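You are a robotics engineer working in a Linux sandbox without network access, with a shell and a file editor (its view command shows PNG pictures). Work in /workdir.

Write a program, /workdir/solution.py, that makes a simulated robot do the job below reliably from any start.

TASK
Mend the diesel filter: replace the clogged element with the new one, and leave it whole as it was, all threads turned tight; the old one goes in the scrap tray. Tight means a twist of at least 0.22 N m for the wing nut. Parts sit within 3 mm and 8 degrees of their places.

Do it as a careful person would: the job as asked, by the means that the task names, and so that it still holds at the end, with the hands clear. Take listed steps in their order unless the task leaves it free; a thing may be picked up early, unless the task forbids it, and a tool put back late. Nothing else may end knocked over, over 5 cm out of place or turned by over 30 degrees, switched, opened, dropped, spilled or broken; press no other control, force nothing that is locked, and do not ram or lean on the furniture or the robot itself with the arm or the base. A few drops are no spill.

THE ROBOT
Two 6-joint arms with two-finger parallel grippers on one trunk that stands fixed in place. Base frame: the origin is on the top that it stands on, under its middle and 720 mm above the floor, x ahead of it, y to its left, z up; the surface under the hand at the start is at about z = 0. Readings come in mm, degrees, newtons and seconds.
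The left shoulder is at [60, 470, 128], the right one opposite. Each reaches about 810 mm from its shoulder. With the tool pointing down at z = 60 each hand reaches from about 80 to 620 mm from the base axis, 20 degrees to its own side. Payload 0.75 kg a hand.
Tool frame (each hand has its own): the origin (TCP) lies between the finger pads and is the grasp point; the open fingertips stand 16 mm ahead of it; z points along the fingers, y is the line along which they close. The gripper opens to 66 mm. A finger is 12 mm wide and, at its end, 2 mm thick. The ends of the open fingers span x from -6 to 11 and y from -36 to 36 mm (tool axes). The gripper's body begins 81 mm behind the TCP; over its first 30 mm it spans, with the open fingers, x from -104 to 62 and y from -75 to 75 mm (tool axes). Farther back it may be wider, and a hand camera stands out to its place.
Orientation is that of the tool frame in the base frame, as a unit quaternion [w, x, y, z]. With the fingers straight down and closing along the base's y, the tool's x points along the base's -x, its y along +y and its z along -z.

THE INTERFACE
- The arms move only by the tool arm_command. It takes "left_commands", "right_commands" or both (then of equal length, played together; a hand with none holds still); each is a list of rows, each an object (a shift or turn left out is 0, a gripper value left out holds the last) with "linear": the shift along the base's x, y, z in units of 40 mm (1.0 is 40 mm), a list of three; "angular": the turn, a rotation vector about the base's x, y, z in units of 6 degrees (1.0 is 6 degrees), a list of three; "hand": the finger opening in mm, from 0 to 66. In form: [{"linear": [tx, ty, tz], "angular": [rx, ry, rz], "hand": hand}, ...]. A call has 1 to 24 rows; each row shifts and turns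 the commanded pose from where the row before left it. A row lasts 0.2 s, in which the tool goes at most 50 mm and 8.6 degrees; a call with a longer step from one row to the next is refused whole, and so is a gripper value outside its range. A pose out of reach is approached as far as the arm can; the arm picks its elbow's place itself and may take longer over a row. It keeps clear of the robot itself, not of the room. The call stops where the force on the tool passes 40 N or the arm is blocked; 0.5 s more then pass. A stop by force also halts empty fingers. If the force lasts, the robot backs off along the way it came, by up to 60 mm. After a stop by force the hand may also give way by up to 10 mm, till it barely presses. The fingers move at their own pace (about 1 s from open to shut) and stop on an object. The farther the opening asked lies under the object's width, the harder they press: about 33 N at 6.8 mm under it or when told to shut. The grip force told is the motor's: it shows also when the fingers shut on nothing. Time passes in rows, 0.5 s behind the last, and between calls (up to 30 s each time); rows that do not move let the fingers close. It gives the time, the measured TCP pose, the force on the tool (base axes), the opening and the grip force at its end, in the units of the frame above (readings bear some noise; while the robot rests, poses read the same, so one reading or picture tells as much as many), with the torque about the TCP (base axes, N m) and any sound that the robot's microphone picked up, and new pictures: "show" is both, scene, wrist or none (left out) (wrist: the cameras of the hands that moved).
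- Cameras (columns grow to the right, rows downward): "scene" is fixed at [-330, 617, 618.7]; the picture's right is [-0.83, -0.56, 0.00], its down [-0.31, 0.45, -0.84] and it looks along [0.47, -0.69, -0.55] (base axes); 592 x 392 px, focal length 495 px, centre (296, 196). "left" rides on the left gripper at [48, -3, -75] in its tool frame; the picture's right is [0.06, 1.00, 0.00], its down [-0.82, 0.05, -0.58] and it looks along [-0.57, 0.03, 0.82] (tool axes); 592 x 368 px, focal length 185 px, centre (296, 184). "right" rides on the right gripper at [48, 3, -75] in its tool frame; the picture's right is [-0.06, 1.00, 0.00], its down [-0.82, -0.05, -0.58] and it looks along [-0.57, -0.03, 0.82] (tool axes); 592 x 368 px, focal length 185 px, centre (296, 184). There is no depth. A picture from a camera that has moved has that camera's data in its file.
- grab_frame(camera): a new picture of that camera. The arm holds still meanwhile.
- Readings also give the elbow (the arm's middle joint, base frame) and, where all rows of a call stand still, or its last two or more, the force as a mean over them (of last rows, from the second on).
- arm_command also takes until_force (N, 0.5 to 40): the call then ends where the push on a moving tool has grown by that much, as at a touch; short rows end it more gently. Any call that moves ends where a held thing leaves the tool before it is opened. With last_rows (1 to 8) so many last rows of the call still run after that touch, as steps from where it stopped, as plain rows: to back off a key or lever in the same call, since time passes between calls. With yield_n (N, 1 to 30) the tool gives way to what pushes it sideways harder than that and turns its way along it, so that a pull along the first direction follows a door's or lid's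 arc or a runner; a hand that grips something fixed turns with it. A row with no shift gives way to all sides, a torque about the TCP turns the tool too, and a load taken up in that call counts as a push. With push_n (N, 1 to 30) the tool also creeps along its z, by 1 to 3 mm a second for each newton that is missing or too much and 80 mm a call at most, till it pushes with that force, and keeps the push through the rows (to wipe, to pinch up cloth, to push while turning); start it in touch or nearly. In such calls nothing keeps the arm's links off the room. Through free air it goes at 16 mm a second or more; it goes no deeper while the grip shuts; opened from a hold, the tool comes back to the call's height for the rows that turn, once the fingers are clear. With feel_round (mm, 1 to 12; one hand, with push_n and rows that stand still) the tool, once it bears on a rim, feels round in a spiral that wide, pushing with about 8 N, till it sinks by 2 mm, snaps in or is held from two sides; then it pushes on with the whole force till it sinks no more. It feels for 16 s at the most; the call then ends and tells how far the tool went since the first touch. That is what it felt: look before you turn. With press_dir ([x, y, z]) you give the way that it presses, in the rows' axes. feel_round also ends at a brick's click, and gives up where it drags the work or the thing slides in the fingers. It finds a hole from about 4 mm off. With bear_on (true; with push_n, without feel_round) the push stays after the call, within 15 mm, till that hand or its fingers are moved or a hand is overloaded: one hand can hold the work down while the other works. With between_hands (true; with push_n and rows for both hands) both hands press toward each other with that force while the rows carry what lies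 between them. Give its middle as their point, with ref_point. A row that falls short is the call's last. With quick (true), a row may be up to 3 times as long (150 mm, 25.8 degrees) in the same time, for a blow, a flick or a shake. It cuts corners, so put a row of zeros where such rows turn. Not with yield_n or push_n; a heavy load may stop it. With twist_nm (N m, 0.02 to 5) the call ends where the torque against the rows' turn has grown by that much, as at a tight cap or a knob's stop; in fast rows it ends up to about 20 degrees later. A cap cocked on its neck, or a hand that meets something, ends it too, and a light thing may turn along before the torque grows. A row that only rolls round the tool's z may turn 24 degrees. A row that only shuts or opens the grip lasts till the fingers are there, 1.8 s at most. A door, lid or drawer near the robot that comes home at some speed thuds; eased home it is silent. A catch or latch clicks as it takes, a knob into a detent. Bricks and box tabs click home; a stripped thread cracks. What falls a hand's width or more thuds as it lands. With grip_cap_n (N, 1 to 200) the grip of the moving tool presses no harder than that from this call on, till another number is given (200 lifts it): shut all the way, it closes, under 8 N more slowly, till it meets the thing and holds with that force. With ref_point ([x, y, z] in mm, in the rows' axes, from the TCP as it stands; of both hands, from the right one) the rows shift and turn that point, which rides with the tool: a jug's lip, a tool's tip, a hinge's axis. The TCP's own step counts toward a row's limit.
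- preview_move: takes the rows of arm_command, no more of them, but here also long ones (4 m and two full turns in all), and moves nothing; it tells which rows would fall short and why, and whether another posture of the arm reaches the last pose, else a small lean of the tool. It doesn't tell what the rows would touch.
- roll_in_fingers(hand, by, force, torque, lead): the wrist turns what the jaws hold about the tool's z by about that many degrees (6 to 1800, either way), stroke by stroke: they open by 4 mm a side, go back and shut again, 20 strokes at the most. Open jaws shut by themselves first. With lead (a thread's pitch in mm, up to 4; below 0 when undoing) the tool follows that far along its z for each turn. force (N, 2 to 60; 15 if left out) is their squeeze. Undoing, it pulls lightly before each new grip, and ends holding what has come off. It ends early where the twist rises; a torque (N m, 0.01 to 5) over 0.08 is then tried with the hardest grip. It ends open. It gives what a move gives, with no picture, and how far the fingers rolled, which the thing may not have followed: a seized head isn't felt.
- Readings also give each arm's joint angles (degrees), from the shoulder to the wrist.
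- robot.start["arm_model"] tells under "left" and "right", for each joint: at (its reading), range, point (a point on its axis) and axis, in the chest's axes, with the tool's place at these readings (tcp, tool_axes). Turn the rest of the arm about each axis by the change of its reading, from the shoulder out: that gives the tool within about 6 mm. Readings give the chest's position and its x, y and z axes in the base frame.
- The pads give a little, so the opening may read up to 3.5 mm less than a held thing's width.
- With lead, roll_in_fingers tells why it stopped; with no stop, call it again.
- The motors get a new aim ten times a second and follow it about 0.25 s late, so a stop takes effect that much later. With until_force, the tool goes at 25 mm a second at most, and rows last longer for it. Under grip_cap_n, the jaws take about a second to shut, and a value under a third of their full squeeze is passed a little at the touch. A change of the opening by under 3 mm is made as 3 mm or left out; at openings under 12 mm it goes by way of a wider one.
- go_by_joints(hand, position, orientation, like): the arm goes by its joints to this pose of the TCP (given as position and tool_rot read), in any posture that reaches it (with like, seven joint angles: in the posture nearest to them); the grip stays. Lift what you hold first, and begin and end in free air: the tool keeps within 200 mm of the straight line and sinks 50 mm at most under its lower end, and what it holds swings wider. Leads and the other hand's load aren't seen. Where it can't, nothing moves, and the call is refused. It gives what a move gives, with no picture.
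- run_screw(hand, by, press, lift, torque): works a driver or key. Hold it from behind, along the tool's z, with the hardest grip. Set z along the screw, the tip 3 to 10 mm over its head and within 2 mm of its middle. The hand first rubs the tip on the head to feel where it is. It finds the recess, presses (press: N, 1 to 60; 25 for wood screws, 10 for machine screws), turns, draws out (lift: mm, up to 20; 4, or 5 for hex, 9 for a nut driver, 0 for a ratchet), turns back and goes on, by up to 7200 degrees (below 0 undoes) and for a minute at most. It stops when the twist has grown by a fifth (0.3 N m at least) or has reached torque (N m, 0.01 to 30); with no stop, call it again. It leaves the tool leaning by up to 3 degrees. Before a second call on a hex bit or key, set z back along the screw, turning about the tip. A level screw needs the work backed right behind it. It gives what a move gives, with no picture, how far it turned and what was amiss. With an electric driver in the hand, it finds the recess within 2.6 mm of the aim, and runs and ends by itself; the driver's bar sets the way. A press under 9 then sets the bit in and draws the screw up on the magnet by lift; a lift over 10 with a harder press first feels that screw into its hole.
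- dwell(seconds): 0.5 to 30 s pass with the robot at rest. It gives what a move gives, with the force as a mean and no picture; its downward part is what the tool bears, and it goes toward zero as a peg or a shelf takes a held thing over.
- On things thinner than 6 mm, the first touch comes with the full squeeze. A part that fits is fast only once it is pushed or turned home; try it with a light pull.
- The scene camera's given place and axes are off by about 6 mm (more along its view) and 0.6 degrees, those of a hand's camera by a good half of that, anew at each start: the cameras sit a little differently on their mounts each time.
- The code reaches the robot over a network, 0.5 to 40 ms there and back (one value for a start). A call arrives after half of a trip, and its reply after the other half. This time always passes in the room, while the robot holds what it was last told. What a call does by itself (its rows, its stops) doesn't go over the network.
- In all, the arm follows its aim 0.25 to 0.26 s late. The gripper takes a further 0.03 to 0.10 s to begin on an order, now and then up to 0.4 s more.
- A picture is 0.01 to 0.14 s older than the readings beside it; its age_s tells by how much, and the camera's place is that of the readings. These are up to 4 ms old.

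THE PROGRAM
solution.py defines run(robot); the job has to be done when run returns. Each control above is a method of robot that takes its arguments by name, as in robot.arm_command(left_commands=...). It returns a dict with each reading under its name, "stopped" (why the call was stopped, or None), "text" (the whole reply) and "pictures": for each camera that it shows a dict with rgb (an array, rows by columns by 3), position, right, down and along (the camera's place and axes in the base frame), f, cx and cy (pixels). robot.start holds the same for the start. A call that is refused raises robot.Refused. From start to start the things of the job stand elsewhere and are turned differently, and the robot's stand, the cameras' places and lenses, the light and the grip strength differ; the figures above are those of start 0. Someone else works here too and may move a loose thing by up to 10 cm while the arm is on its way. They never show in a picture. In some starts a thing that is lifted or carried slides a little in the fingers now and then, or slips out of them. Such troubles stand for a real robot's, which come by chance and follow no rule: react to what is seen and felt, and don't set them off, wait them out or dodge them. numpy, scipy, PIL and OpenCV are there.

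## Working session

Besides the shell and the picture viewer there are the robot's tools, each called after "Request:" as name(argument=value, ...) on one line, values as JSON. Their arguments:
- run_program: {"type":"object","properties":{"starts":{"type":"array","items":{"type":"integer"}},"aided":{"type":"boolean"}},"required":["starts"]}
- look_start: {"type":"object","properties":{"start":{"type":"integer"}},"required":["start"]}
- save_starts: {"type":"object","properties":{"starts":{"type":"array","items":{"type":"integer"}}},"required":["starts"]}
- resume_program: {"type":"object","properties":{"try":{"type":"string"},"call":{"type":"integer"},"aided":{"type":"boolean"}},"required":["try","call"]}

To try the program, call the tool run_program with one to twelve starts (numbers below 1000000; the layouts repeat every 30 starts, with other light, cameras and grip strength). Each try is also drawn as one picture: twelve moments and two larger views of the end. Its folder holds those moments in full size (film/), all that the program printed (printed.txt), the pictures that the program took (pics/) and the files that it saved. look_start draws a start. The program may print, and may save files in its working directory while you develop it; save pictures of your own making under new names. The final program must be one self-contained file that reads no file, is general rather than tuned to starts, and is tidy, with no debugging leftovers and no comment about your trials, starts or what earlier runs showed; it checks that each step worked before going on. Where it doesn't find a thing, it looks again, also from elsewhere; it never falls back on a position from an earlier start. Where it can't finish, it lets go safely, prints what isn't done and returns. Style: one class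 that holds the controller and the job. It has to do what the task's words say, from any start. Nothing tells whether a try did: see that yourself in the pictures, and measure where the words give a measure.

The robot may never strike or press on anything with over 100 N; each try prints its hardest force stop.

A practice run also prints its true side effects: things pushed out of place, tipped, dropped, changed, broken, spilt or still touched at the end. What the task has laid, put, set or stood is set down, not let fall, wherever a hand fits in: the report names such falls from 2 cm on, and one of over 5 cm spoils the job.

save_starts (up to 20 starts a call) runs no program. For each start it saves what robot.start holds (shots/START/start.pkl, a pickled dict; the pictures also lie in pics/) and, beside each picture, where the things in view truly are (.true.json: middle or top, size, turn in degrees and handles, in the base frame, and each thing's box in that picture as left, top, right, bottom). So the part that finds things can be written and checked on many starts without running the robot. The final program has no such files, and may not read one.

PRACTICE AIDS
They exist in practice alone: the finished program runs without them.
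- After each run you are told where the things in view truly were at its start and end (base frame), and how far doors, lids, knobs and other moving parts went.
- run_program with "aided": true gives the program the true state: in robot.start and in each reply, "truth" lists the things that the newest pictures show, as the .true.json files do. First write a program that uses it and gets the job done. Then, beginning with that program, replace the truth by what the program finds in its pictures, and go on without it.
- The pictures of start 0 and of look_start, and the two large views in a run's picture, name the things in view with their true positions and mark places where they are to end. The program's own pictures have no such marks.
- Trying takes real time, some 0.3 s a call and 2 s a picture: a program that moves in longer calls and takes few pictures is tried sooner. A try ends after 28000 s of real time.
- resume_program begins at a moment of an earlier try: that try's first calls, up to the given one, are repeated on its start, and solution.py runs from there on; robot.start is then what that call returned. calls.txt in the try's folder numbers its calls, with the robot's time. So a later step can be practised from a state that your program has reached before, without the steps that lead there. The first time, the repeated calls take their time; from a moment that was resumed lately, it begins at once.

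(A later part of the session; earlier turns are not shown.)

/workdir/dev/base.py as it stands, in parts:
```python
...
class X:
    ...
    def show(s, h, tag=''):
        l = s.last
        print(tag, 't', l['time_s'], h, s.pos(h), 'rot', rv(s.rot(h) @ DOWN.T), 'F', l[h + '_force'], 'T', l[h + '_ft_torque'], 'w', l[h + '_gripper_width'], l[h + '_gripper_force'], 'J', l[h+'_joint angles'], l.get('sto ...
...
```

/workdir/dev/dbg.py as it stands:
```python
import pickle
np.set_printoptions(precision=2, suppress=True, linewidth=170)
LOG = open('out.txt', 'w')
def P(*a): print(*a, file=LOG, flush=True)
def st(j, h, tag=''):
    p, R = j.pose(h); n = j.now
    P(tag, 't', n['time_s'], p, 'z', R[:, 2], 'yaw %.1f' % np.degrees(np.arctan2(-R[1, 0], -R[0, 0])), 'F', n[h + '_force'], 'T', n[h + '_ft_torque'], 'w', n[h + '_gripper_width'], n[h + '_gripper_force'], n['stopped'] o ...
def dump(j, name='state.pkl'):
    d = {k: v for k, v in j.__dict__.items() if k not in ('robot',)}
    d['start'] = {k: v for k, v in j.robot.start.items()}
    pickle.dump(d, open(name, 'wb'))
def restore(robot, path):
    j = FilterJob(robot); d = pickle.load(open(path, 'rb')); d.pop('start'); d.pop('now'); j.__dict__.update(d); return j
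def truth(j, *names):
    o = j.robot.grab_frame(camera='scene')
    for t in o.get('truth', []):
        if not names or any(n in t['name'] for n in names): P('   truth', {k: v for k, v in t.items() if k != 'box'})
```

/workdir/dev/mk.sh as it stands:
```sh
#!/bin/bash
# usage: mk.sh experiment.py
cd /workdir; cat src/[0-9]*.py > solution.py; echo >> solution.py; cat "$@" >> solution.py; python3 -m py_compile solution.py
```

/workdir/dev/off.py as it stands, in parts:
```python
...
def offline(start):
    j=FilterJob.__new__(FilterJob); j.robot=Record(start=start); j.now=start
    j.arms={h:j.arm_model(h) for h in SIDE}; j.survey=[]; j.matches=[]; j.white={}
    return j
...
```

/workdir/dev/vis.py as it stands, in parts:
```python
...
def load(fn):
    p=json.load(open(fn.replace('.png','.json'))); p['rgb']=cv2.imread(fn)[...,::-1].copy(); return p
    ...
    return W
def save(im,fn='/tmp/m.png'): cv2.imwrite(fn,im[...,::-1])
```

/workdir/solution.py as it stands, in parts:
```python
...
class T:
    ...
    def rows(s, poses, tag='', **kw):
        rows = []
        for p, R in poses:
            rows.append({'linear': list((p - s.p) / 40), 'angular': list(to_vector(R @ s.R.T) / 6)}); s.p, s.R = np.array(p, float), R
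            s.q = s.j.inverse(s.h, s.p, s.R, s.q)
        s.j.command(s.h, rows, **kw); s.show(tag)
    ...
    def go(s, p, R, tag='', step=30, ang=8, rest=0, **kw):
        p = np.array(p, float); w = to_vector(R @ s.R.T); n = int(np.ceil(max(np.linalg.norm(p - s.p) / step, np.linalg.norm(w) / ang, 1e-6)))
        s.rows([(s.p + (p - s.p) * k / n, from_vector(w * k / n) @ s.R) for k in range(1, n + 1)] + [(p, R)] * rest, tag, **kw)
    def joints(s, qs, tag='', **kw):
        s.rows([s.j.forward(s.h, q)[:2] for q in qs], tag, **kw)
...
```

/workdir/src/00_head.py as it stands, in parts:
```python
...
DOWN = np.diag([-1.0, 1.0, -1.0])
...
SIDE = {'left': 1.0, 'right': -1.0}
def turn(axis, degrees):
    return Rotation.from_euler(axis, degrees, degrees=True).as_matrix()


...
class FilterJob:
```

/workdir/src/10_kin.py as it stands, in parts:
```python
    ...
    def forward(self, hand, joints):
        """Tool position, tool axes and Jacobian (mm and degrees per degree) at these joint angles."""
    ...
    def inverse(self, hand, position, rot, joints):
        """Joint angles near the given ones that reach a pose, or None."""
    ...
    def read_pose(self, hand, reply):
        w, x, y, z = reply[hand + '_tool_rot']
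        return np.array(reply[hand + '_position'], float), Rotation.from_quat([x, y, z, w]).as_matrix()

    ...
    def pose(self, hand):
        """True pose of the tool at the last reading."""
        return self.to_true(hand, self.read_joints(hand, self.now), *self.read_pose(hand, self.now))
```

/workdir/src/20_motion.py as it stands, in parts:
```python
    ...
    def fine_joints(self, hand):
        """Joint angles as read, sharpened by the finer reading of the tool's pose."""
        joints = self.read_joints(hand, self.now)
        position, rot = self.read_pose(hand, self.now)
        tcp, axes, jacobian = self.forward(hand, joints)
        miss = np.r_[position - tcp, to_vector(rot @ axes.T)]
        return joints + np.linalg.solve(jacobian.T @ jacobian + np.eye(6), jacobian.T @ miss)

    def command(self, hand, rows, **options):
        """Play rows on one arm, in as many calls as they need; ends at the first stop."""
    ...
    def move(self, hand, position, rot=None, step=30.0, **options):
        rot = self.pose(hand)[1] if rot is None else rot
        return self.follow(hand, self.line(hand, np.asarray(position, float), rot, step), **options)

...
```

```bash
cd /workdir && cat runs/012_start0/out.txt
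```

```text
still  3.1 dq [-0.04 -0.01 -0.01  0.07 -0.01 -0.01] dp [0.  0.  0.1] dr [-0.11  0.    0.  ] 
go     5.0 dq [ 0.02 -0.33  0.66 -0.38  0.32 -0.16] dp [ 0.2  4.1 -1. ] dr [ 0.69 -0.23 -0.23] 
roll-  7.1 dq [-0.38  0.75 -1.02  0.67  2.02 -0.02] dp [-0.1  2.4 -0.1] dr [1.56 1.1  0.39] 
still  8.2 dq [-0.38  0.77 -1.05  0.67  2.   -0.12] dp [-0.1  2.2 -0.1] dr [1.56 1.1  0.27] 
roll+  10.3 dq [ 0.13  0.74  0.02 -0.55  0.14  0.11] dp [ 1.  -0.1 -5.5] dr [ 1.03 -0.34  0.  ] 
still  11.5 dq [ 0.16  0.7   0.05 -0.61  0.13  0.18] dp [ 1.   0.  -5.4] dr [ 1.03 -0.46  0.  ] 
roll-  13.6 dq [-0.39  0.69 -0.76  0.67  1.89  0.24] dp [-0.2  3.  -1. ] dr [1.56 1.1  0.62] 
still  14.7 dq [-0.4   0.7  -0.82  0.67  1.92  0.19] dp [-0.1  2.9 -0.8] dr [1.56 1.1  0.62] 
roll+  16.9 dq [ 0.08  0.64  0.41 -0.34 -0.08 -0.13] dp [ 0.5  0.6 -6.8] dr [ 1.03 -0.11 -0.23] 
still  18.1 dq [ 0.07  0.6   0.4  -0.34 -0.03  0.08] dp [ 0.5  0.8 -6.5] dr [ 1.03 -0.11 -0.  ] 
roll-  20.2 dq [-0.27  0.96 -1.33  0.65  2.42  0.24] dp [-0.8  2.3  0. ] dr [1.79 1.11 0.5 ] 
still  21.3 dq [-0.27  0.97 -1.37  0.66  2.41  0.19] dp [-0.8  2.1  0.1] dr [1.79 1.11 0.5 ] 
roll+  23.4 dq [ 0.06  0.81  0.07 -0.34  0.07 -0.19] dp [ 0.8 -0.3 -6.3] dr [ 1.03 -0.11 -0.23] 
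still  24.5 dq [ 0.08  0.76  0.1  -0.34  0.05 -0.13] dp [ 0.7 -0.2 -6.1] dr [ 1.03 -0.11 -0.23] 
roll-  26.6 dq [-0.41  0.74 -1.15  0.77  2.24 -0.03] dp [-0.3  2.7  0.7] dr [1.55 1.21 0.39] 
still  27.8 dq [-0.41  0.74 -1.18  0.77  2.24 -0.03] dp [-0.3  2.6  0.8] dr [1.55 1.21 0.39] 
roll+  29.9 dq [ 0.12  0.7   0.23 -0.45  0.01 -0.  ] dp [ 0.7  0.2 -6.3] dr [ 1.03 -0.23 -0.11] 
still  31.0 dq [ 0.12  0.69  0.22 -0.45  0.02 -0.  ] dp [ 0.7  0.2 -6.2] dr [ 1.03 -0.23 -0.11] 
slow-  35.9 dq [-0.46  0.88 -1.03  0.66  2.06  0.16] dp [ 0.5  2.5 -1. ] dr [1.67 1.1  0.62] 
slow+  40.9 dq [ 0.11  0.52  0.49 -0.46 -0.16 -0.06] dp [ 0.6  0.8 -6.4] dr [ 0.92 -0.23 -0.23] 
slow-  45.9 dq [-0.43  0.96 -1.23  0.65  2.33 -0.15] dp [ 0.3  2.6 -0.5] dr [1.79 1.11 0.27] 
slow+  50.8 dq [ 0.05  0.66  0.28 -0.45 -0.01 -0.03] dp [ 1.1  0.5 -6.3] dr [ 1.03 -0.23 -0.11] 
tiny   51.5 dq [ 0.06  0.67  0.26 -0.46  0.09 -0.03] dp [ 1.    0.7  -6.21] dr [ 1.15 -0.23 -0.11] 
tiny   52.2 dq [ 0.06  0.67  0.21 -0.46  0.14 -0.03] dp [ 1.   0.7 -6. ] dr [ 1.15 -0.23 -0.11] 
tiny   53.0 dq [ 0.06  0.63  0.25 -0.45  0.08 -0.03] dp [ 1.    0.7  -5.91] dr [ 1.03 -0.23 -0.11] 
tiny   53.7 dq [ 0.06  0.62  0.24 -0.45  0.09 -0.03] dp [ 1.   0.7 -5.8] dr [ 1.03 -0.23 -0.11] 
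tiny   54.4 dq [ 0.07  0.6   0.23 -0.45  0.1  -0.03] dp [ 0.9   0.7  -5.61] dr [ 1.03 -0.23 -0.11] 
tiny   55.1 dq [ 0.07  0.59  0.22 -0.45  0.11 -0.03] dp [ 0.9  0.7 -5.5] dr [ 1.03 -0.23 -0.11] 
tiny   55.8 dq [ 0.07  0.59  0.21 -0.45  0.12 -0.03] dp [ 0.9   0.7  -5.41] dr [ 1.03 -0.23 -0.11] 
tiny   56.5 dq [ 0.07  0.58  0.2  -0.45  0.12 -0.03] dp [ 0.9  0.7 -5.3] dr [ 1.03 -0.23 -0.11] 
tiny   57.2 dq [ 0.09  0.57  0.2  -0.49  0.12 -0.01] dp [ 0.9   0.7  -5.21] dr [ 1.03 -0.34 -0.11] 
tiny   58.0 dq [ 0.09  0.56  0.2  -0.49  0.13 -0.01] dp [ 0.9  0.7 -5.1] dr [ 1.03 -0.34 -0.11] 
tiny   58.7 dq [ 0.12  0.54  0.17 -0.5   0.19 -0.06] dp [ 0.7   0.8  -4.81] dr [ 1.03 -0.34 -0.23] 
tiny   59.4 dq [ 0.12  0.53  0.16 -0.5   0.2  -0.06] dp [ 0.7  0.8 -4.7] dr [ 1.03 -0.34 -0.23] 
up     60.5 dq [ 0.11  0.48  0.42 -0.52  0.04 -0.03] dp [ 0.8  0.9 -5.7] dr [ 1.03 -0.34 -0.11] 
down   61.6 dq [ 0.07  0.54 -0.09 -0.46  0.15 -0.03] dp [ 1.2 -0.2 -3.5] dr [ 0.69 -0.34 -0.11] 
up     62.7 dq [ 0.14  0.46  0.87 -0.51 -0.42 -0.01] dp [ 0.6  0.8 -7.9] dr [ 1.03 -0.34 -0.11] 
down   63.9 dq [ 0.07  0.49 -0.16 -0.49  0.29 -0.03] dp [ 1.2  0.1 -2.8] dr [ 0.69 -0.34 -0.11] 
up     65.0 dq [ 0.17  0.39  0.98 -0.5  -0.42  0.  ] dp [ 0.2  1.2 -8. ] dr [ 1.03 -0.34 -0.11] 
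down   66.1 dq [ 0.16  0.45  0.2  -0.52  0.08  0.02] dp [ 0.5  0.6 -4.3] dr [ 0.8  -0.34 -0.11] 
up     67.2 dq [ 0.19  0.4   0.55 -0.51 -0.23  0.01] dp [ 0.3  0.4 -5.8] dr [ 0.8  -0.34 -0.11] 
down   68.3 dq [ 0.17  0.44 -0.22 -0.49  0.19  0.02] dp [ 0.6 -0.6 -2.1] dr [ 0.57 -0.34 -0.11] 
up     69.4 dq [ 0.16  0.35  0.75 -0.47 -0.41 -0.  ] dp [ 0.3  0.5 -6.5] dr [ 0.8  -0.23 -0.11] 
down   70.5 dq [ 0.19  0.41  0.01 -0.49  0.17  0.03] dp [ 0.3  0.2 -3.1] dr [ 0.69 -0.34 -0.11] 
up     71.7 dq [ 0.2   0.31  0.71 -0.51 -0.3   0.02] dp [ 0.1  0.8 -6. ] dr [ 0.8  -0.34 -0.11] 
down   72.8 dq [ 0.17  0.4  -0.08 -0.51  0.28  0.07] dp [ 0.5  0.3 -2.5] dr [ 0.69 -0.34 -0.11] 
up     74.0 dq [ 0.2   0.27  1.1  -0.53 -0.46  0.02] dp [ 0.   1.6 -7.7] dr [ 1.03 -0.34 -0.11] 
sdown  77.1 dq [ 0.16  0.28 -0.11 -0.54  0.17  0.07] dp [ 0.7  0.  -1.5] dr [ 0.46 -0.46 -0.11] 
up     78.2 dq [ 0.19  0.25  0.82 -0.51 -0.32  0.01] dp [ 0.1  1.2 -6.1] dr [ 0.8  -0.34 -0.11] 
sdown  81.4 dq [ 0.15  0.28 -0.16 -0.49  0.23  0.06] dp [ 0.6  0.  -1.2] dr [ 0.46 -0.34 -0.11] 
up     82.5 dq [ 0.2   0.2   0.63 -0.55 -0.2   0.01] dp [ 0.2  1.1 -4.8] dr [ 0.69 -0.46 -0.11] 
sdown  85.6 dq [ 0.2   0.2  -0.15 -0.53  0.3   0.09] dp [ 0.3  0.3 -0.7] dr [ 0.46 -0.46 -0.11] 
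up     86.7 dq [ 0.2   0.15  0.63 -0.55 -0.2   0.01] dp [ 0.2  1.2 -4.4] dr [ 0.69 -0.46 -0.11] 
sdown  89.8 dq [ 0.18  0.17 -0.2  -0.54  0.32  0.08] dp [ 0.5  0.3 -0.2] dr [ 0.46 -0.46 -0.11] 
dith   93.4 dq [ 0.28  0.17  0.26 -0.42  0.32  0.28] dp [-1.   1.7 -2.6] dr [ 0.8  -0.23  0.  ] 
dith   96.9 dq [ 0.25  0.07  0.18 -0.56  0.19  0.17] dp [-0.2  1.2 -1.4] dr [ 0.57 -0.46 -0.11] 
dith   100.4 dq [ 0.06 -0.01  0.63 -0.3   0.17  0.02] dp [-0.1  3.  -3.2] dr [ 0.8  -0.11  0.  ] 
dith   104.0 dq [ 0.27 -0.11  0.62 -0.5  -0.4   0.13] dp [-0.5  0.9 -2.4] dr [ 0.23 -0.46 -0.11] 
dith   107.5 dq [ 0.17 -0.14  0.6  -0.28 -0.03  0.18] dp [-0.8  2.1 -2.1] dr [ 0.46 -0.23  0.  ] 
dith   111.0 dq [ 0.25  0.36  0.07 -0.61  0.04  0.06] dp [ 0.3 -0.  -3. ] dr [ 0.57 -0.46 -0.23] 
away   112.8 dq [ 0.54 -0.08 -0.32 -0.53  0.13  0.35] dp [-0.5 -0.8  2.1] dr [-0.11 -0.57 -0.23] 
back   114.5 dq [-0.02 -1.07  1.36 -0.44 -0.4  -0.23] dp [0.5 5.2 0.7] dr [-0.   -0.46 -0.23] 
away   116.3 dq [ 0.02  0.42 -0.96 -0.41  0.27 -0.1 ] dp [ 2.4 -2.6  3. ] dr [-0.11 -0.46 -0.11] 
back   118.0 dq [ 0.12 -0.75  1.   -0.42 -0.32 -0.11] dp [-0.2  3.5  0.3] dr [-0.   -0.46 -0.23] 
away   119.7 dq [ 0.18  0.16 -0.62 -0.4   0.21  0.08] dp [ 1.1 -1.5  2.5] dr [-0.11 -0.46 -0.11] 
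back   121.4 dq [-0.02 -0.56  0.73 -0.44 -0.25 -0.23] dp [1.  2.8 0.3] dr [-0.   -0.46 -0.23] 
away   123.1 dq [ 0.56  0.45 -0.76 -0.41  0.02  0.47] dp [ 0.  -3.7  1.8] dr [-0.11 -0.46 -0.11] 
back   124.9 dq [ 0.2  -1.04  1.24 -0.43 -0.29 -0.02] dp [-1.1  4.7  1.1] dr [-0.   -0.46 -0.23] 
away   126.6 dq [ 0.49  0.52 -0.85 -0.35  0.04  0.38] dp [ 0.2 -4.   1.9] dr [-0.11 -0.46 -0.11] 
back   128.3 dq [-0.04 -0.39  0.61 -0.38 -0.32 -0.18] dp [ 1.2  1.9 -0.3] dr [-0.   -0.46 -0.11] 
```

```bash
cd /workdir && python3 - <<'EOF'
import pickle,numpy as np
for s in range(30):
    d=pickle.load(open(f'shots/{s}/start.pkl','rb'))
    print(s,d['left_position'],d['left_tool_rot'],d['right_position'],d['right_tool_rot'])
EOF
sed -i '/^def run/,$d' dev/e8.py; cp dev/e8.py dev/trk.py; cat > dev/e8.py <<'EOF'
def run(robot):
    j = FilterJob(robot); h = 'left'; t = T(j, h); t.R = DOWN.copy(); t.q = j.inverse(h, t.p, t.R, t.q)
    j.move('right', [280, -300, 300])
    R = lambda yaw: turn('z', yaw) @ DOWN
    c = np.array([158, 60, 200.])
    def rolls(c):
        t.go(c, R(-90), 'roll-', ang=23); t.go(c, R(-180), 'roll-', ang=23); t.go(c, R(-90), 'roll+', ang=23); t.go(c, R(0), 'roll+', ang=23)
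    t.rows([(t.p, t.R)], 'still')
    t.go(c, R(0), 'go'); rolls(c); rolls(c)
    o = robot.preview_move(left_commands=[{'linear': [0, 0, 0.1]}]); P(o['text'])
    c = np.array([200, 200, 250.])
    j.now = robot.go_by_joints(hand=h, position=list(c), orientation=[0, 0, 1, 0]); P(j.now['text'][:300])
    t.p = c; t.R = DOWN.copy(); t.q = j.inverse(h, t.p, t.R, t.q); t.show('joints'); rolls(c)
    c = np.array([230, 200, 50.])
    t.go(c, R(0), 'low'); j.command(h, [{'hand': 0}]); t.show('shut')
    for z in list(range(34, 0, -2)) + list(range(2, 40, 4)):
        t.go([230, 200, z], R(0), 'z%d' % z, rest=2); P('      ', j.now['left_position'], j.now['left_mean force'], j.pose(h)[0])
    t.go(c, R(0), 'low')
    t.go([230, 200, -10], R(0), 'touch', step=3, until_force=4); P(j.now['text'])
    t.rows([(t.p, t.R)] * 2, 'still'); P('      ', j.now['left_position'], j.now['left_mean force'])
    t.p, t.R = j.read_pose(h, j.now); t.q = j.fine_joints(h)
    t.go(t.p + [0, 0, 40], t.R, 'up'); R0 = t.R.copy(); c = t.p.copy()
    R = lambda yaw: R0 @ turn('z', -yaw)
    rolls(c)
EOF
dev/mk.sh dev/dbg.py dev/trk.py dev/e8.py
```

```text
0 [296.9, 192.6, 271.6] [-0.004, 0.002, 1.0, 0.006] [282.1, -61.6, 270.0] [-0.004, -0.003, 1.0, -0.007]
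1 [396.5, 469.7, 265.2] [-0.007, 0.001, 1.0, 0.001] [409.9, -402.3, 270.8] [-0.008, 0.001, 1.0, -0.003]
2 [396.5, 469.9, 265.9] [-0.006, 0.003, 1.0, 0.002] [306.1, -347.3, 272.2] [-0.004, 0.002, 1.0, -0.004]
3 [333.5, 114.4, 270.6] [-0.005, 0.003, 1.0, 0.007] [310.3, -169.0, 293.0] [-0.004, -0.003, 1.0, -0.006]
4 [314.6, 160.8, 270.8] [-0.005, 0.002, 1.0, 0.006] [334.7, -110.8, 270.1] [-0.005, -0.003, 1.0, -0.006]
5 [324.4, 139.0, 270.7] [-0.005, 0.003, 1.0, 0.007] [308.0, -172.8, 271.3] [-0.005, -0.002, 1.0, -0.006]
6 [303.4, 180.9, 291.3] [-0.005, 0.002, 1.0, 0.005] [336.4, -107.3, 270.6] [-0.004, -0.002, 1.0, -0.006]
7 [284.8, 43.3, 270.5] [-0.004, 0.004, 1.0, 0.006] [295.9, -192.9, 272.0] [-0.004, -0.002, 1.0, -0.004]
8 [281.3, 63.3, 270.1] [-0.003, 0.003, 1.0, 0.006] [301.1, -185.1, 271.4] [-0.004, -0.002, 1.0, -0.006]
9 [396.3, 469.6, 265.6] [-0.006, 0.002, 1.0, 0.002] [293.3, -334.7, 271.9] [-0.006, -0.003, 1.0, -0.003]
10 [284.2, 49.3, 269.3] [-0.004, 0.002, 1.0, 0.008] [337.4, -246.3, 272.0] [-0.004, -0.001, 1.0, -0.003]
11 [286.9, 30.1, 269.4] [-0.004, 0.003, 1.0, 0.008] [288.9, -203.2, 271.9] [-0.004, -0.003, 1.0, -0.004]
12 [268.1, 106.9, 300.0] [-0.003, 0.002, 1.0, 0.007] [319.6, -149.9, 270.5] [-0.004, -0.003, 1.0, -0.006]
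13 [311.2, 166.0, 271.1] [-0.006, 0.003, 1.0, 0.006] [274.4, -88.5, 291.5] [-0.004, -0.003, 1.0, -0.007]
14 [397.1, 470.4, 289.5] [-0.007, 0.0, 1.0, -0.001] [302.0, -182.8, 295.8] [-0.005, -0.002, 1.0, -0.005]
15 [277.1, 79.7, 270.5] [-0.003, 0.003, 1.0, 0.007] [332.6, -253.6, 271.6] [-0.005, -0.003, 1.0, -0.005]
16 [337.7, 103.0, 269.9] [-0.004, 0.003, 1.0, 0.007] [292.6, -197.7, 271.7] [-0.004, -0.002, 1.0, -0.005]
17 [337.9, 101.9, 269.8] [-0.005, 0.003, 1.0, 0.007] [322.8, -143.3, 270.7] [-0.004, -0.002, 1.0, -0.006]
18 [303.6, 181.1, 271.0] [-0.005, 0.002, 1.0, 0.005] [276.5, -82.0, 270.2] [-0.004, -0.002, 1.0, -0.007]
19 [309.0, 370.9, 349.2] [-0.005, 0.0, 1.0, 0.003] [300.6, -469.8, 324.9] [-0.006, 0.001, 1.0, -0.001]
20 [396.6, 470.9, 265.9] [-0.007, 0.0, 1.0, 0.0] [378.1, -357.2, 271.7] [-0.007, -0.001, 1.0, -0.002]
21 [278.1, 76.8, 270.1] [-0.003, 0.003, 1.0, 0.008] [298.6, -188.7, 271.4] [-0.005, -0.002, 1.0, -0.005]
22 [396.7, 469.5, 267.3] [-0.007, 0.0, 1.0, 0.001] [339.3, -243.8, 271.3] [-0.005, -0.001, 1.0, -0.005]
23 [281.9, 58.7, 269.9] [-0.004, 0.004, 1.0, 0.008] [291.1, -201.1, 303.4] [-0.004, -0.002, 1.0, -0.004]
24 [366.0, 425.0, 271.7] [-0.007, 0.0, 1.0, 0.002] [300.7, -470.3, 324.8] [-0.006, -0.002, 1.0, -0.001]
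25 [268.1, 108.0, 303.0] [-0.003, 0.002, 1.0, 0.006] [309.8, -168.3, 271.5] [-0.005, -0.003, 1.0, -0.005]
26 [285.3, 44.6, 269.9] [-0.004, 0.003, 1.0, 0.007] [367.8, -344.3, 272.4] [-0.005, 0.0, 1.0, -0.003]
27 [339.7, 243.7, 271.5] [-0.004, 0.001, 1.0, 0.005] [284.7, -49.4, 270.0] [-0.004, -0.003, 1.0, -0.007]
28 [300.3, 469.9, 313.4] [-0.005, 0.002, 1.0, 0.001] [281.2, -214.2, 317.1] [-0.004, -0.002, 1.0, -0.003]
29 [334.5, 494.6, 272.1] [-0.007, 0.0, 1.0, 0.0] [300.6, -470.0, 325.2] [-0.006, -0.001, 1.0, 0.001]
```

Request:
run_program(starts=[0], aided=true)

```text
start 0: the program crashed; ended at 42 s after 34 calls; force stops 1, the hardest at 48 N; side effects: none; picture: runs/013_start0/film.png
truly, at the start (base frame, mm): filter head middle [153.0, 61.0, 72.0], turned -85.0 degrees; new element middle [90.0, 302.0, 39.0], turned -43.0 degrees; filter cover middle [153.0, 61.0, 87.0], turned -85.0 degrees; copper washer middle [153.0, 61.0, 135.0], turned -85.0 degrees; wing nut middle [153.0, 61.0, 147.0], turned -85.0 degrees; leaflet middle [401.0, 20.0, 133.0], turned -95.0 degrees; scrap tray middle [108.0, -226.0, 18.0], turned -114.0 degrees; filter board middle [79.0, 291.0, 11.0], turned -77.0 degrees; thick short bolt middle [452.0, 469.0, 11.0], turned 67.0 degrees; thin short bolt middle [478.0, 505.0, 9.0], turned 105.0 degrees
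truly, at the end (base frame, mm): filter head middle [153.0, 61.0, 72.0], turned -85.0 degrees; new element middle [90.0, 302.0, 39.0], turned -43.0 degrees; filter cover middle [153.0, 61.0, 87.0], turned -85.0 degrees; copper washer middle [153.0, 61.0, 135.0], turned -85.0 degrees; wing nut middle [153.0, 61.0, 147.0], turned -85.0 degrees; filter board middle [79.0, 291.0, 11.0], turned -77.0 degrees; leaflet middle [401.0, 20.0, 133.0], turned -95.0 degrees; scrap tray middle [108.0, -226.0, 18.0], turned -114.0 degrees; ball stud middle [544.0, 512.0, 16.0], turned to -0.0 degrees (shut 0.0, open 22.0)
truly, parts that move: ball stud turns from 0 (shut) to 22 (open) degrees: -0 at the start, -0 to -0 on the way, -0 at the end
Traceback (most recent call last):
  File "solution.py", line 579, in run
    t.go([230, 200, z], R(0), 'z%d' % z, rest=2); P('      ', j.now['left_position'], j.now['left_mean force'], j.pose(h)[0])
                                                                                      ~~~~~^^^^^^^^^^^^^^^^^^^
KeyError: 'left_mean force'
```

```bash
cd /workdir && cat runs/013_start0/out.txt
```

```text
still  3.1 dq [ 0.01  0.56 -0.71 -0.03  0.94 -0.2 ] dp [0.  0.  0.1] dr [ 0.57  0.46 -0.23] 
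go     5.0 dq [-0.17 -0.04  0.22 -0.11  1.   -0.58] dp [ 0.6  4.6 -0.8] dr [ 1.15  0.23 -0.46] 
roll-  6.3 dq [-0.17  0.16 -0.19  0.07  0.95 -0.02] dp [ 0.4  2.6 -0.2] dr [0.89 0.24 0.16] 
roll-  7.6 dq [-0.15  0.38 -0.61  0.11  1.41 -0.04] dp [0.2 2.3 0.4] dr [1.15 0.34 0.11] 
roll+  8.9 dq [-0.21  0.37 -0.59  0.26  1.24 -0.84] dp [0.2 1.8 0.4] dr [ 0.89  0.57 -0.65] 
roll+  10.3 dq [-0.16  0.4  -0.64  0.11  1.26 -0.46] dp [0.4 1.7 0.4] dr [ 1.03  0.34 -0.34] 
roll-  11.6 dq [-0.15  0.42 -0.64 -0.01  0.96  0.04] dp [1.  0.7 0.3] dr [0.81 0.16 0.16] 
roll-  12.9 dq [-0.16  0.42 -0.6   0.08  1.28 -0.31] dp [0.5 1.9 0.1] dr [ 1.03  0.34 -0.11] 
roll+  14.3 dq [-0.13  0.43 -0.61  0.08  1.1  -0.62] dp [0.4 1.2 0. ] dr [ 0.89  0.24 -0.49] 
roll+  15.8 dq [-0.15  0.45 -0.63 -0.01  1.1  -0.51] dp [0.9 1.2 0. ] dr [ 0.92  0.23 -0.34] 
every row is in reach
time_s: 17.0
left_position: [200.5, 196.6, 244.6]
left_tool_rot: [-0.002, 0.001, 1.0, 0.007]
left_force: [2.2, -4.6, 1.4]
left_ft_torque: [-0.15, -0.09, -0.02]
left_gripper_width: 66.0
left_gripper_force: 0.0
left_joint angles: [62.9, -9.3, 0.0, 97.2, -0.1, 92.9, 62.7]
left_elbow: [65.0, 460.9, 434.
joints 17.0 dq [ 0.3   1.12 -0.11 -0.14 -0.16  0.15] dp [ 0.5 -3.4 -5.4] dr [ 0.8   0.23 -0.11] 
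roll-  18.4 dq [ 0.09  0.98  0.15  0.05 -0.17  0.06] dp [ 0.4 -2.2 -6. ] dr [ 0.81  0.49 -0.  ] 
roll-  19.7 dq [-0.03  0.97  0.16 -0.04 -0.13  0.32] dp [ 1.2 -1.6 -6. ] dr [0.92 0.46 0.34] 
roll+  21.1 dq [ 0.    0.9   0.23 -0.18 -0.21 -0.35] dp [ 1.4 -1.4 -6. ] dr [ 0.89  0.24 -0.32] 
roll+  22.5 dq [ 0.    0.92  0.21 -0.19 -0.15 -0.63] dp [ 1.4 -1.3 -6. ] dr [ 1.03  0.23 -0.57] 
low    24.4 dq [ 0.42 -0.22  0.15  0.12  0.42  0.24] dp [-3.4  0.4  0.6] dr [ 0.23  0.34 -0.11] 
shut   25.9 dq [ 0.4  -0.09  0.29  0.14  0.24  0.23] dp [-3.6  0.8 -0.7] dr [ 0.34  0.34 -0.11] 
z34    27.0 dq [ 0.41 -0.11  0.16  0.1   0.14  0.24] dp [-2.9 -0.2  0. ] dr [ 0.11  0.23 -0.11] 
       [227.1, 199.8, 34.0] [0.44, -0.96, 2.31] [227.1 199.8  34. ]
z32    28.1 dq [ 0.41 -0.12  0.21  0.1   0.1   0.24] dp [-3.   0.  -0.2] dr [ 0.11  0.23 -0.11] 
       [227.0, 200.0, 31.8] [0.14, -0.59, 2.27] [227.  200.   31.8]
z30    29.3 dq [ 0.19  0.04  0.25  0.08 -0.11  0.04] dp [-1.8  0.5 -1.2] dr [ 0.11  0.23 -0.11] 
       [228.2, 200.5, 28.8] [0.05, -0.61, 2.51] [228.2 200.5  28.8]
z28    30.4 dq [ 0.19  0.01  0.24  0.09 -0.03  0.04] dp [-1.9  0.6 -1. ] dr [ 0.11  0.23 -0.11] 
       [228.1, 200.6, 27.0] [-0.19, -0.7, 2.37] [228.1 200.6  27. ]
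z26    31.5 dq [ 0.19 -0.    0.26  0.09 -0.   -0.02] dp [-2.   0.8 -1. ] dr [ 0.23  0.23 -0.11] 
       [228.0, 200.8, 25.0] [0.24, -0.83, 2.59] [228.  200.8  25. ]
z24    32.6 dq [ 0.2   0.11  0.17  0.09  0.06 -0.01] dp [-2.   0.6 -1.3] dr [ 0.23  0.23 -0.11] 
       [228.0, 200.6, 22.7] [-0.22, -0.05, 2.27] [228.  200.6  22.7]
z22    33.7 dq [ 0.18  0.15  0.17  0.08 -0.06 -0.02] dp [-1.7  0.4 -1.5] dr [ 0.23  0.23 -0.11] 
       [228.3, 200.4, 20.5] [0.04, -1.02, 1.93] [228.3 200.4  20.5]
z20    34.9 dq [ 0.18  0.26  0.11  0.09 -0.06 -0.02] dp [-1.6  0.2 -1.9] dr [ 0.23  0.23 -0.11] 
       [228.4, 200.2, 18.1] [-0.2, -0.15, 2.07] [228.4 200.2  18.1]
z18    36.0 dq [ 0.15  0.11  0.12  0.05 -0.04 -0.02] dp [-1.3  0.3 -1.1] dr [ 0.11  0.11 -0.11] 
       [228.7, 200.3, 16.9] [0.5, -0.95, 2.41] [228.7 200.3  16.9]
z16    37.1 dq [ 0.17  0.05  0.13  0.1   0.03 -0.03] dp [-1.6  0.3 -0.8] dr [ 0.11  0.23 -0.11] 
       [228.4, 200.3, 15.2] [-0.34, -0.67, 5.56] [228.4 200.3  15.2]
z14    38.2 dq [ 0.18 -0.25  0.05  0.07  0.36 -0.12] dp [-1.6  0.3  1.2] dr [ 0.11  0.11 -0.23] 
       [228.4, 200.3, 15.2] [-1.85, 2.54, 15.45] [228.4 200.3  15.2]
z12    39.3 dq [ 0.17 -0.53 -0.07  0.08  0.75 -0.13] dp [-1.6  0.3  3.2] dr [ 0.11  0.11 -0.23] 
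       [228.4, 200.3, 15.2] [-2.6, 3.8, 19.67] [228.4 200.3  15.2]
z10    40.4 dq [ 0.15 -0.87 -0.1   0.14  1.02 -0.16] dp [-1.6  0.3  5.2] dr [ 0.    0.11 -0.23] 
       [228.4, 200.3, 15.2] [-4.56, 6.21, 25.81] [228.4 200.3  15.2]
z8     41.5 dq [ 0.14 -1.19 -0.13  0.16  1.28 -0.22] dp [-1.6  0.3  7.1] dr [-0.11  0.   -0.23] 
       [228.4, 200.3, 15.1] [-6.25, 10.16, 36.25] [228.4 200.3  15.1]
z6     42.4 dq [ 0.29 -1.53 -0.26  0.26  1.24 -0.23] dp [-1.6 -1.8  9.5] dr [-0.57 -0.11 -0.34] stopped in row 2 (left hand): the force on the tool passed its limit at 48 N (the readings are from after the stop); the commanded pose is now the measured one
```

```bash
cd /workdir && cat > dev/e9.py <<'EOF'
def run(robot):
    j = FilterJob(robot); rng = np.random.default_rng(int(abs(robot.start['left_position'][1]) * 10)); data = []
    R = lambda yaw: turn('z', yaw) @ DOWN
    ts = {}
    for h, s in SIDE.items():
        c = np.array([240, s * 300, 300.])
        j.now = robot.go_by_joints(hand=h, position=list(c), orientation=[0, 0, 1, 0])
        t = ts[h] = T(j, h); t.p = c; t.R = DOWN.copy(); t.q = j.inverse(h, t.p, t.R, t.q)
    for h, s in SIDE.items():
        t = ts[h]
        for base in ([180, 200, 260], [170, 40, 215], [200, -20, 205], [160, 120, 230], [100, 260, 170], [170, 250, 130], [50, 280, 140]):
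            for rep in range(2):
                t.go([base[0], s * base[1], base[2]], turn('x', -s * rng.uniform(0, 14) * (base[1] < 100) - s * 6 * (base[1] < 0)) @ R(s * rng.uniform(-160, 60)), 'base')
                q0 = t.q.copy()
                for k in range(5):
                    d = rng.choice([-1, 1], 6); q1 = q0 + d * rng.uniform(0.8, 1.3, 6) * [1, 1, 1.5, 1.5, 1.5, 3]
                    q2 = q0 - d * rng.uniform(0.8, 1.3, 6) * [1, 1, 1.5, 1.5, 1.5, 3]
                    n = rng.choice([1, 2, 5])
                    t.joints([q2, q2] + [q2 + (q1 - q2) * (i + 1) / n for i in range(n)], 'pt')
                    qa = j.fine_joints(h)
                    t.rows([(t.p, t.R)] * 2, 'rest')
                    data.append(dict(h=h, qc=t.q.copy(), qa=qa, qb=j.fine_joints(h), d=d, n=n, F=j.now[h + '_force'], T=j.now[h + '_ft_torque']))
        t.go([170, s * 250, 250], DOWN); t.go([240, s * 300, 300.], DOWN)
    pickle.dump((robot.start, data), open('data.pkl', 'wb'))
EOF
dev/mk.sh dev/dbg.py dev/trk.py dev/e9.py
```

```text
(no output)
```

Request:
run_program(starts=[0,6,10], aided=true)

```text
start 0: the program crashed; ended at 10 s after 6 calls; force stops 0; side effects: none; picture: runs/014_start0/film.png
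truly, at the start (base frame, mm): filter head middle [153.0, 61.0, 72.0], turned -85.0 degrees; new element middle [90.0, 302.0, 39.0], turned -43.0 degrees; filter cover middle [153.0, 61.0, 87.0], turned -85.0 degrees; copper washer middle [153.0, 61.0, 135.0], turned -85.0 degrees; wing nut middle [153.0, 61.0, 147.0], turned -85.0 degrees; leaflet middle [401.0, 20.0, 133.0], turned -95.0 degrees; scrap tray middle [108.0, -226.0, 18.0], turned -114.0 degrees; filter board middle [79.0, 291.0, 11.0], turned -77.0 degrees; thick short bolt middle [452.0, 469.0, 11.0], turned 67.0 degrees; thin short bolt middle [478.0, 505.0, 9.0], turned 105.0 degrees
truly, at the end (base frame, mm): filter head middle [153.0, 61.0, 72.0], turned -85.0 degrees; new element middle [90.0, 302.0, 39.0], turned -43.0 degrees; filter cover middle [153.0, 61.0, 87.0], turned -85.0 degrees; copper washer middle [153.0, 61.0, 135.0], turned -85.0 degrees; wing nut middle [153.0, 61.0, 147.0], turned -85.0 degrees; filter board middle [79.0, 291.0, 11.0], turned -77.0 degrees; scrap tray middle [108.0, -226.0, 18.0], turned -114.0 degrees; leaflet middle [401.0, 20.0, 133.0], turned -95.0 degrees
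Traceback (most recent call last):
  File "solution.py", line 581, in run
    t.joints([q2, q2] + [q2 + (q1 - q2) * (i + 1) / n for i in range(n)], 'pt')
    ~~~~~~~~^^^^^^^^^^^^^^^^^^^^^^^^^^^^^^^^^^^^^^^^^^^^^^^^^^^^^^^^^^^^^^^^^^^
  File "solution.py", line 562, in joints
    s.rows([s.j.forward(s.h, q)[:2] for q in qs], tag, **kw)
    ~~~~~~^^^^^^^^^^^^^^^^^^^^^^^^^^^^^^^^^^^^^^^^^^^^^^^^^^
  File "solution.py", line 554, in rows
    s.j.command(s.h, rows, **kw); s.show(tag)
    ~~~~~~~~~~~^^^^^^^^^^^^^^^^^
  File "solution.py", line 132, in command
    self.now = self.robot.arm_command(**{hand + '_commands': rows[first:first + 24]}, **extra)
               ~~~~~~~~~~~~~~~~~~~~~~^^^^^^^^^^^^^^^^^^^^^^^^^^^^^^^^^^^^^^^^^^^^^^^^^^^^^^^^^
Refused: row 1 steps farther than a row can; nothing moved

start 6: the program crashed; ended at 6 s after 6 calls; force stops 0; side effects: none; picture: runs/014_start6/film.png
truly, at the start (base frame, mm): filter head middle [152.0, -21.0, 72.0], turned 115.0 degrees; new element middle [142.0, -188.0, 39.0], turned 42.0 degrees; filter cover middle [152.0, -21.0, 87.0], turned 115.0 degrees; wing nut middle [152.0, -21.0, 147.0], turned 115.0 degrees; scrap top [163.0, 220.0, 4.0], turned 127.0 degrees; scrap tray middle [163.0, 220.0, 18.0], turned 127.0 degrees; filter board middle [152.0, -241.0, 11.0], turned 71.0 degrees
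truly, at the end (base frame, mm): filter head middle [152.0, -21.0, 72.0], turned 115.0 degrees; new element middle [142.0, -188.0, 39.0], turned 42.0 degrees; filter cover middle [152.0, -21.0, 87.0], turned 115.0 degrees; scrap top [163.0, 220.0, 4.0], turned 127.0 degrees; scrap tray middle [163.0, 220.0, 18.0], turned 127.0 degrees; filter board middle [152.0, -241.0, 11.0], turned 71.0 degrees
Traceback (most recent call last):
  File "solution.py", line 581, in run
    t.joints([q2, q2] + [q2 + (q1 - q2) * (i + 1) / n for i in range(n)], 'pt')
    ~~~~~~~~^^^^^^^^^^^^^^^^^^^^^^^^^^^^^^^^^^^^^^^^^^^^^^^^^^^^^^^^^^^^^^^^^^^
  File "solution.py", line 562, in joints
    s.rows([s.j.forward(s.h, q)[:2] for q in qs], tag, **kw)
    ~~~~~~^^^^^^^^^^^^^^^^^^^^^^^^^^^^^^^^^^^^^^^^^^^^^^^^^^
  File "solution.py", line 554, in rows
    s.j.command(s.h, rows, **kw); s.show(tag)
    ~~~~~~~~~~~^^^^^^^^^^^^^^^^^
  File "solution.py", line 132, in command
    self.now = self.robot.arm_command(**{hand + '_commands': rows[first:first + 24]}, **extra)
               ~~~~~~~~~~~~~~~~~~~~~~^^^^^^^^^^^^^^^^^^^^^^^^^^^^^^^^^^^^^^^^^^^^^^^^^^^^^^^^^
Refused: row 3 steps farther than a row can; nothing moved

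start 10: the program crashed; ended at 12 s after 10 calls; force stops 0; side effects: none; picture: runs/014_start10/film.png
truly, at the start (base frame, mm): filter head middle [231.0, -34.0, 72.0], turned -106.0 degrees; new element middle [76.0, 189.0, 39.0], turned 159.0 degrees; filter cover middle [231.0, -34.0, 87.0], turned -106.0 degrees; copper washer middle [231.0, -34.0, 135.0], turned -106.0 degrees; wing nut middle [231.0, -34.0, 147.0], turned -106.0 degrees; scrap top [53.0, -192.0, 4.0], turned -81.0 degrees; leaflet middle [471.0, -47.0, 133.0], turned -94.0 degrees; filter board middle [112.0, 179.0, 11.0], turned -91.0 degrees; scrap tray middle [53.0, -192.0, 18.0], turned -81.0 degrees
truly, at the end (base frame, mm): filter head middle [231.0, -34.0, 72.0], turned -106.0 degrees; new element middle [76.0, 189.0, 39.0], turned 159.0 degrees; filter cover middle [231.0, -34.0, 87.0], turned -106.0 degrees; copper washer middle [231.0, -34.0, 135.0], turned -106.0 degrees; wing nut middle [231.0, -34.0, 147.0], turned -106.0 degrees; scrap top [53.0, -192.0, 4.0], turned -81.0 degrees; filter board middle [112.0, 179.0, 11.0], turned -91.0 degrees; scrap tray middle [53.0, -192.0, 18.0], turned -81.0 degrees; leaflet middle [471.0, -47.0, 133.0], turned -94.0 degrees
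Traceback (most recent call last):
  File "solution.py", line 581, in run
    t.joints([q2, q2] + [q2 + (q1 - q2) * (i + 1) / n for i in range(n)], 'pt')
    ~~~~~~~~^^^^^^^^^^^^^^^^^^^^^^^^^^^^^^^^^^^^^^^^^^^^^^^^^^^^^^^^^^^^^^^^^^^
  File "solution.py", line 562, in joints
    s.rows([s.j.forward(s.h, q)[:2] for q in qs], tag, **kw)
    ~~~~~~^^^^^^^^^^^^^^^^^^^^^^^^^^^^^^^^^^^^^^^^^^^^^^^^^^
  File "solution.py", line 554, in rows
    s.j.command(s.h, rows, **kw); s.show(tag)
    ~~~~~~~~~~~^^^^^^^^^^^^^^^^^
  File "solution.py", line 132, in command
    self.now = self.robot.arm_command(**{hand + '_commands': rows[first:first + 24]}, **extra)
               ~~~~~~~~~~~~~~~~~~~~~~^^^^^^^^^^^^^^^^^^^^^^^^^^^^^^^^^^^^^^^^^^^^^^^^^^^^^^^^^
Refused: row 3 steps farther than a row can; nothing moved
```

```bash
cd /workdir && python3 - <<'EOF'
s=open('dev/e9.py').read()
s=s.replace("[1, 1, 1.5, 1.5, 1.5, 3]","[0.6, 0.9, 0.9, 0.9, 0.9, 1.5]")
s=s.replace("t.joints([q2, q2] +","t.joints([(t.q + q2) / 2, q2, q2] +").replace("rng.choice([1, 2, 5])","rng.choice([2, 5])")
open('dev/e9.py','w').write(s)
EOF
dev/mk.sh dev/dbg.py dev/trk.py dev/e9.py
```

```text
(no output)
```

Request:
run_program(starts=[0,6,10], aided=true)

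```text
start 0: the program ran to its end; ended at 453 s after 314 calls; force stops 0; side effects: none; picture: runs/015_start0/film.png
truly, at the start (base frame, mm): filter head middle [153.0, 61.0, 72.0], turned -85.0 degrees; new element middle [90.0, 302.0, 39.0], turned -43.0 degrees; filter cover middle [153.0, 61.0, 87.0], turned -85.0 degrees; copper washer middle [153.0, 61.0, 135.0], turned -85.0 degrees; wing nut middle [153.0, 61.0, 147.0], turned -85.0 degrees; leaflet middle [401.0, 20.0, 133.0], turned -95.0 degrees; scrap tray middle [108.0, -226.0, 18.0], turned -114.0 degrees; filter board middle [79.0, 291.0, 11.0], turned -77.0 degrees; thick short bolt middle [452.0, 469.0, 11.0], turned 67.0 degrees; thin short bolt middle [478.0, 505.0, 9.0], turned 105.0 degrees
truly, at the end (base frame, mm): filter head middle [153.0, 61.0, 72.0], turned -85.0 degrees; new element middle [90.0, 302.0, 39.0], turned -43.0 degrees; filter cover middle [153.0, 61.0, 87.0], turned -85.0 degrees; copper washer middle [153.0, 61.0, 135.0], turned -85.0 degrees; wing nut middle [153.0, 61.0, 147.0], turned -85.0 degrees; scrap top [108.0, -226.0, 4.0], turned -114.0 degrees; scrap tray middle [108.0, -226.0, 18.0], turned -114.0 degrees; filter board middle [79.0, 291.0, 11.0], turned -77.0 degrees; leaflet middle [401.0, 20.0, 133.0], turned -95.0 degrees

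start 6: the program ran to its end; ended at 458 s after 314 calls; force stops 0; side effects: none; picture: runs/015_start6/film.png
truly, at the start (base frame, mm): filter head middle [152.0, -21.0, 72.0], turned 115.0 degrees; new element middle [142.0, -188.0, 39.0], turned 42.0 degrees; filter cover middle [152.0, -21.0, 87.0], turned 115.0 degrees; wing nut middle [152.0, -21.0, 147.0], turned 115.0 degrees; scrap top [163.0, 220.0, 4.0], turned 127.0 degrees; scrap tray middle [163.0, 220.0, 18.0], turned 127.0 degrees; filter board middle [152.0, -241.0, 11.0], turned 71.0 degrees
truly, at the end (base frame, mm): filter head middle [152.0, -21.0, 72.0], turned 115.0 degrees; new element middle [142.0, -188.0, 39.0], turned 42.0 degrees; filter cover middle [152.0, -21.0, 87.0], turned 115.0 degrees; scrap top [163.0, 220.0, 4.0], turned 127.0 degrees; scrap tray middle [163.0, 220.0, 18.0], turned 127.0 degrees; filter board middle [152.0, -241.0, 11.0], turned 71.0 degrees

start 10: the program ran to its end; ended at 454 s after 314 calls; force stops 0; side effects: none; picture: runs/015_start10/film.png
truly, at the start (base frame, mm): filter head middle [231.0, -34.0, 72.0], turned -106.0 degrees; new element middle [76.0, 189.0, 39.0], turned 159.0 degrees; filter cover middle [231.0, -34.0, 87.0], turned -106.0 degrees; copper washer middle [231.0, -34.0, 135.0], turned -106.0 degrees; wing nut middle [231.0, -34.0, 147.0], turned -106.0 degrees; scrap top [53.0, -192.0, 4.0], turned -81.0 degrees; leaflet middle [471.0, -47.0, 133.0], turned -94.0 degrees; filter board middle [112.0, 179.0, 11.0], turned -91.0 degrees; scrap tray middle [53.0, -192.0, 18.0], turned -81.0 degrees
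truly, at the end (base frame, mm): filter head middle [231.0, -34.0, 72.0], turned -106.0 degrees; new element middle [76.0, 189.0, 39.0], turned 159.0 degrees; filter cover middle [231.0, -34.0, 87.0], turned -106.0 degrees; copper washer middle [231.0, -34.0, 135.0], turned -106.0 degrees; wing nut middle [231.0, -34.0, 147.0], turned -106.0 degrees; scrap top [53.0, -192.0, 4.0], turned -81.0 degrees; filter board middle [112.0, 179.0, 11.0], turned -91.0 degrees; scrap tray middle [53.0, -192.0, 18.0], turned -81.0 degrees; thick short bolt middle [502.0, 419.0, 11.0], turned 67.0 degrees; thin short bolt middle [528.0, 455.0, 9.0], turned 105.0 degrees
```

```bash
cd /workdir && cat > /tmp/a.py <<'EOF'
exec(open('/workdir/dev/off.py').read())
import matplotlib; matplotlib.use('Agg'); import matplotlib.pyplot as plt
fig,ax=plt.subplots(3,6,figsize=(20,10))
for r,s in enumerate((0,6,10)):
    start,data=pickle.load(open(f'runs/015_start{s}/data.pkl','rb')); j=offline(start)
    for h in SIDE:
        D=[d for d in data if d['h']==h]
        qc=np.array([d['qc'] for d in D]); qa=np.array([d['qa'] for d in D]); qb=np.array([d['qb'] for d in D]); dd=np.array([d['d'] for d in D])
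        Jz=np.array([j.forward(h,q)[2][2] for q in qc])
        out=[]
        for k in range(6):
            A=np.c_[np.ones(len(D)),dd[:,k],Jz[:,k]-Jz[:,k].mean()]
            ca=np.linalg.lstsq(A,(qa-qc)[:,k],rcond=None)[0]; cb=np.linalg.lstsq(A,(qb-qc)[:,k],rcond=None)[0]
            out.append('%5.2f %5.2f %5.2f sd %.2f/%.2f b %5.2f'%(*ca,((qa-qc)[:,k]-A@ca).std(),((qb-qc)[:,k]-A@cb).std(),cb[1]))
            ax[r,k].scatter(Jz[:,k] if k in(1,2) else np.arange(len(D)),(qb-qc)[:,k],c=['r' if x>0 else 'b' for x in dd[:,k]],marker='o' if h=='left' else 'x',s=14)
        print(s,h); print('\n'.join(out))
plt.tight_layout(); plt.savefig('/tmp/m.png',dpi=80)
EOF
python3 /tmp/a.py
```

```text
Traceback (most recent call last):
  File "/tmp/a.py", line 2, in <module>
    import matplotlib; matplotlib.use('Agg'); import matplotlib.pyplot as plt
    ^^^^^^^^^^^^^^^^^
ModuleNotFoundError: No module named 'matplotlib'
```

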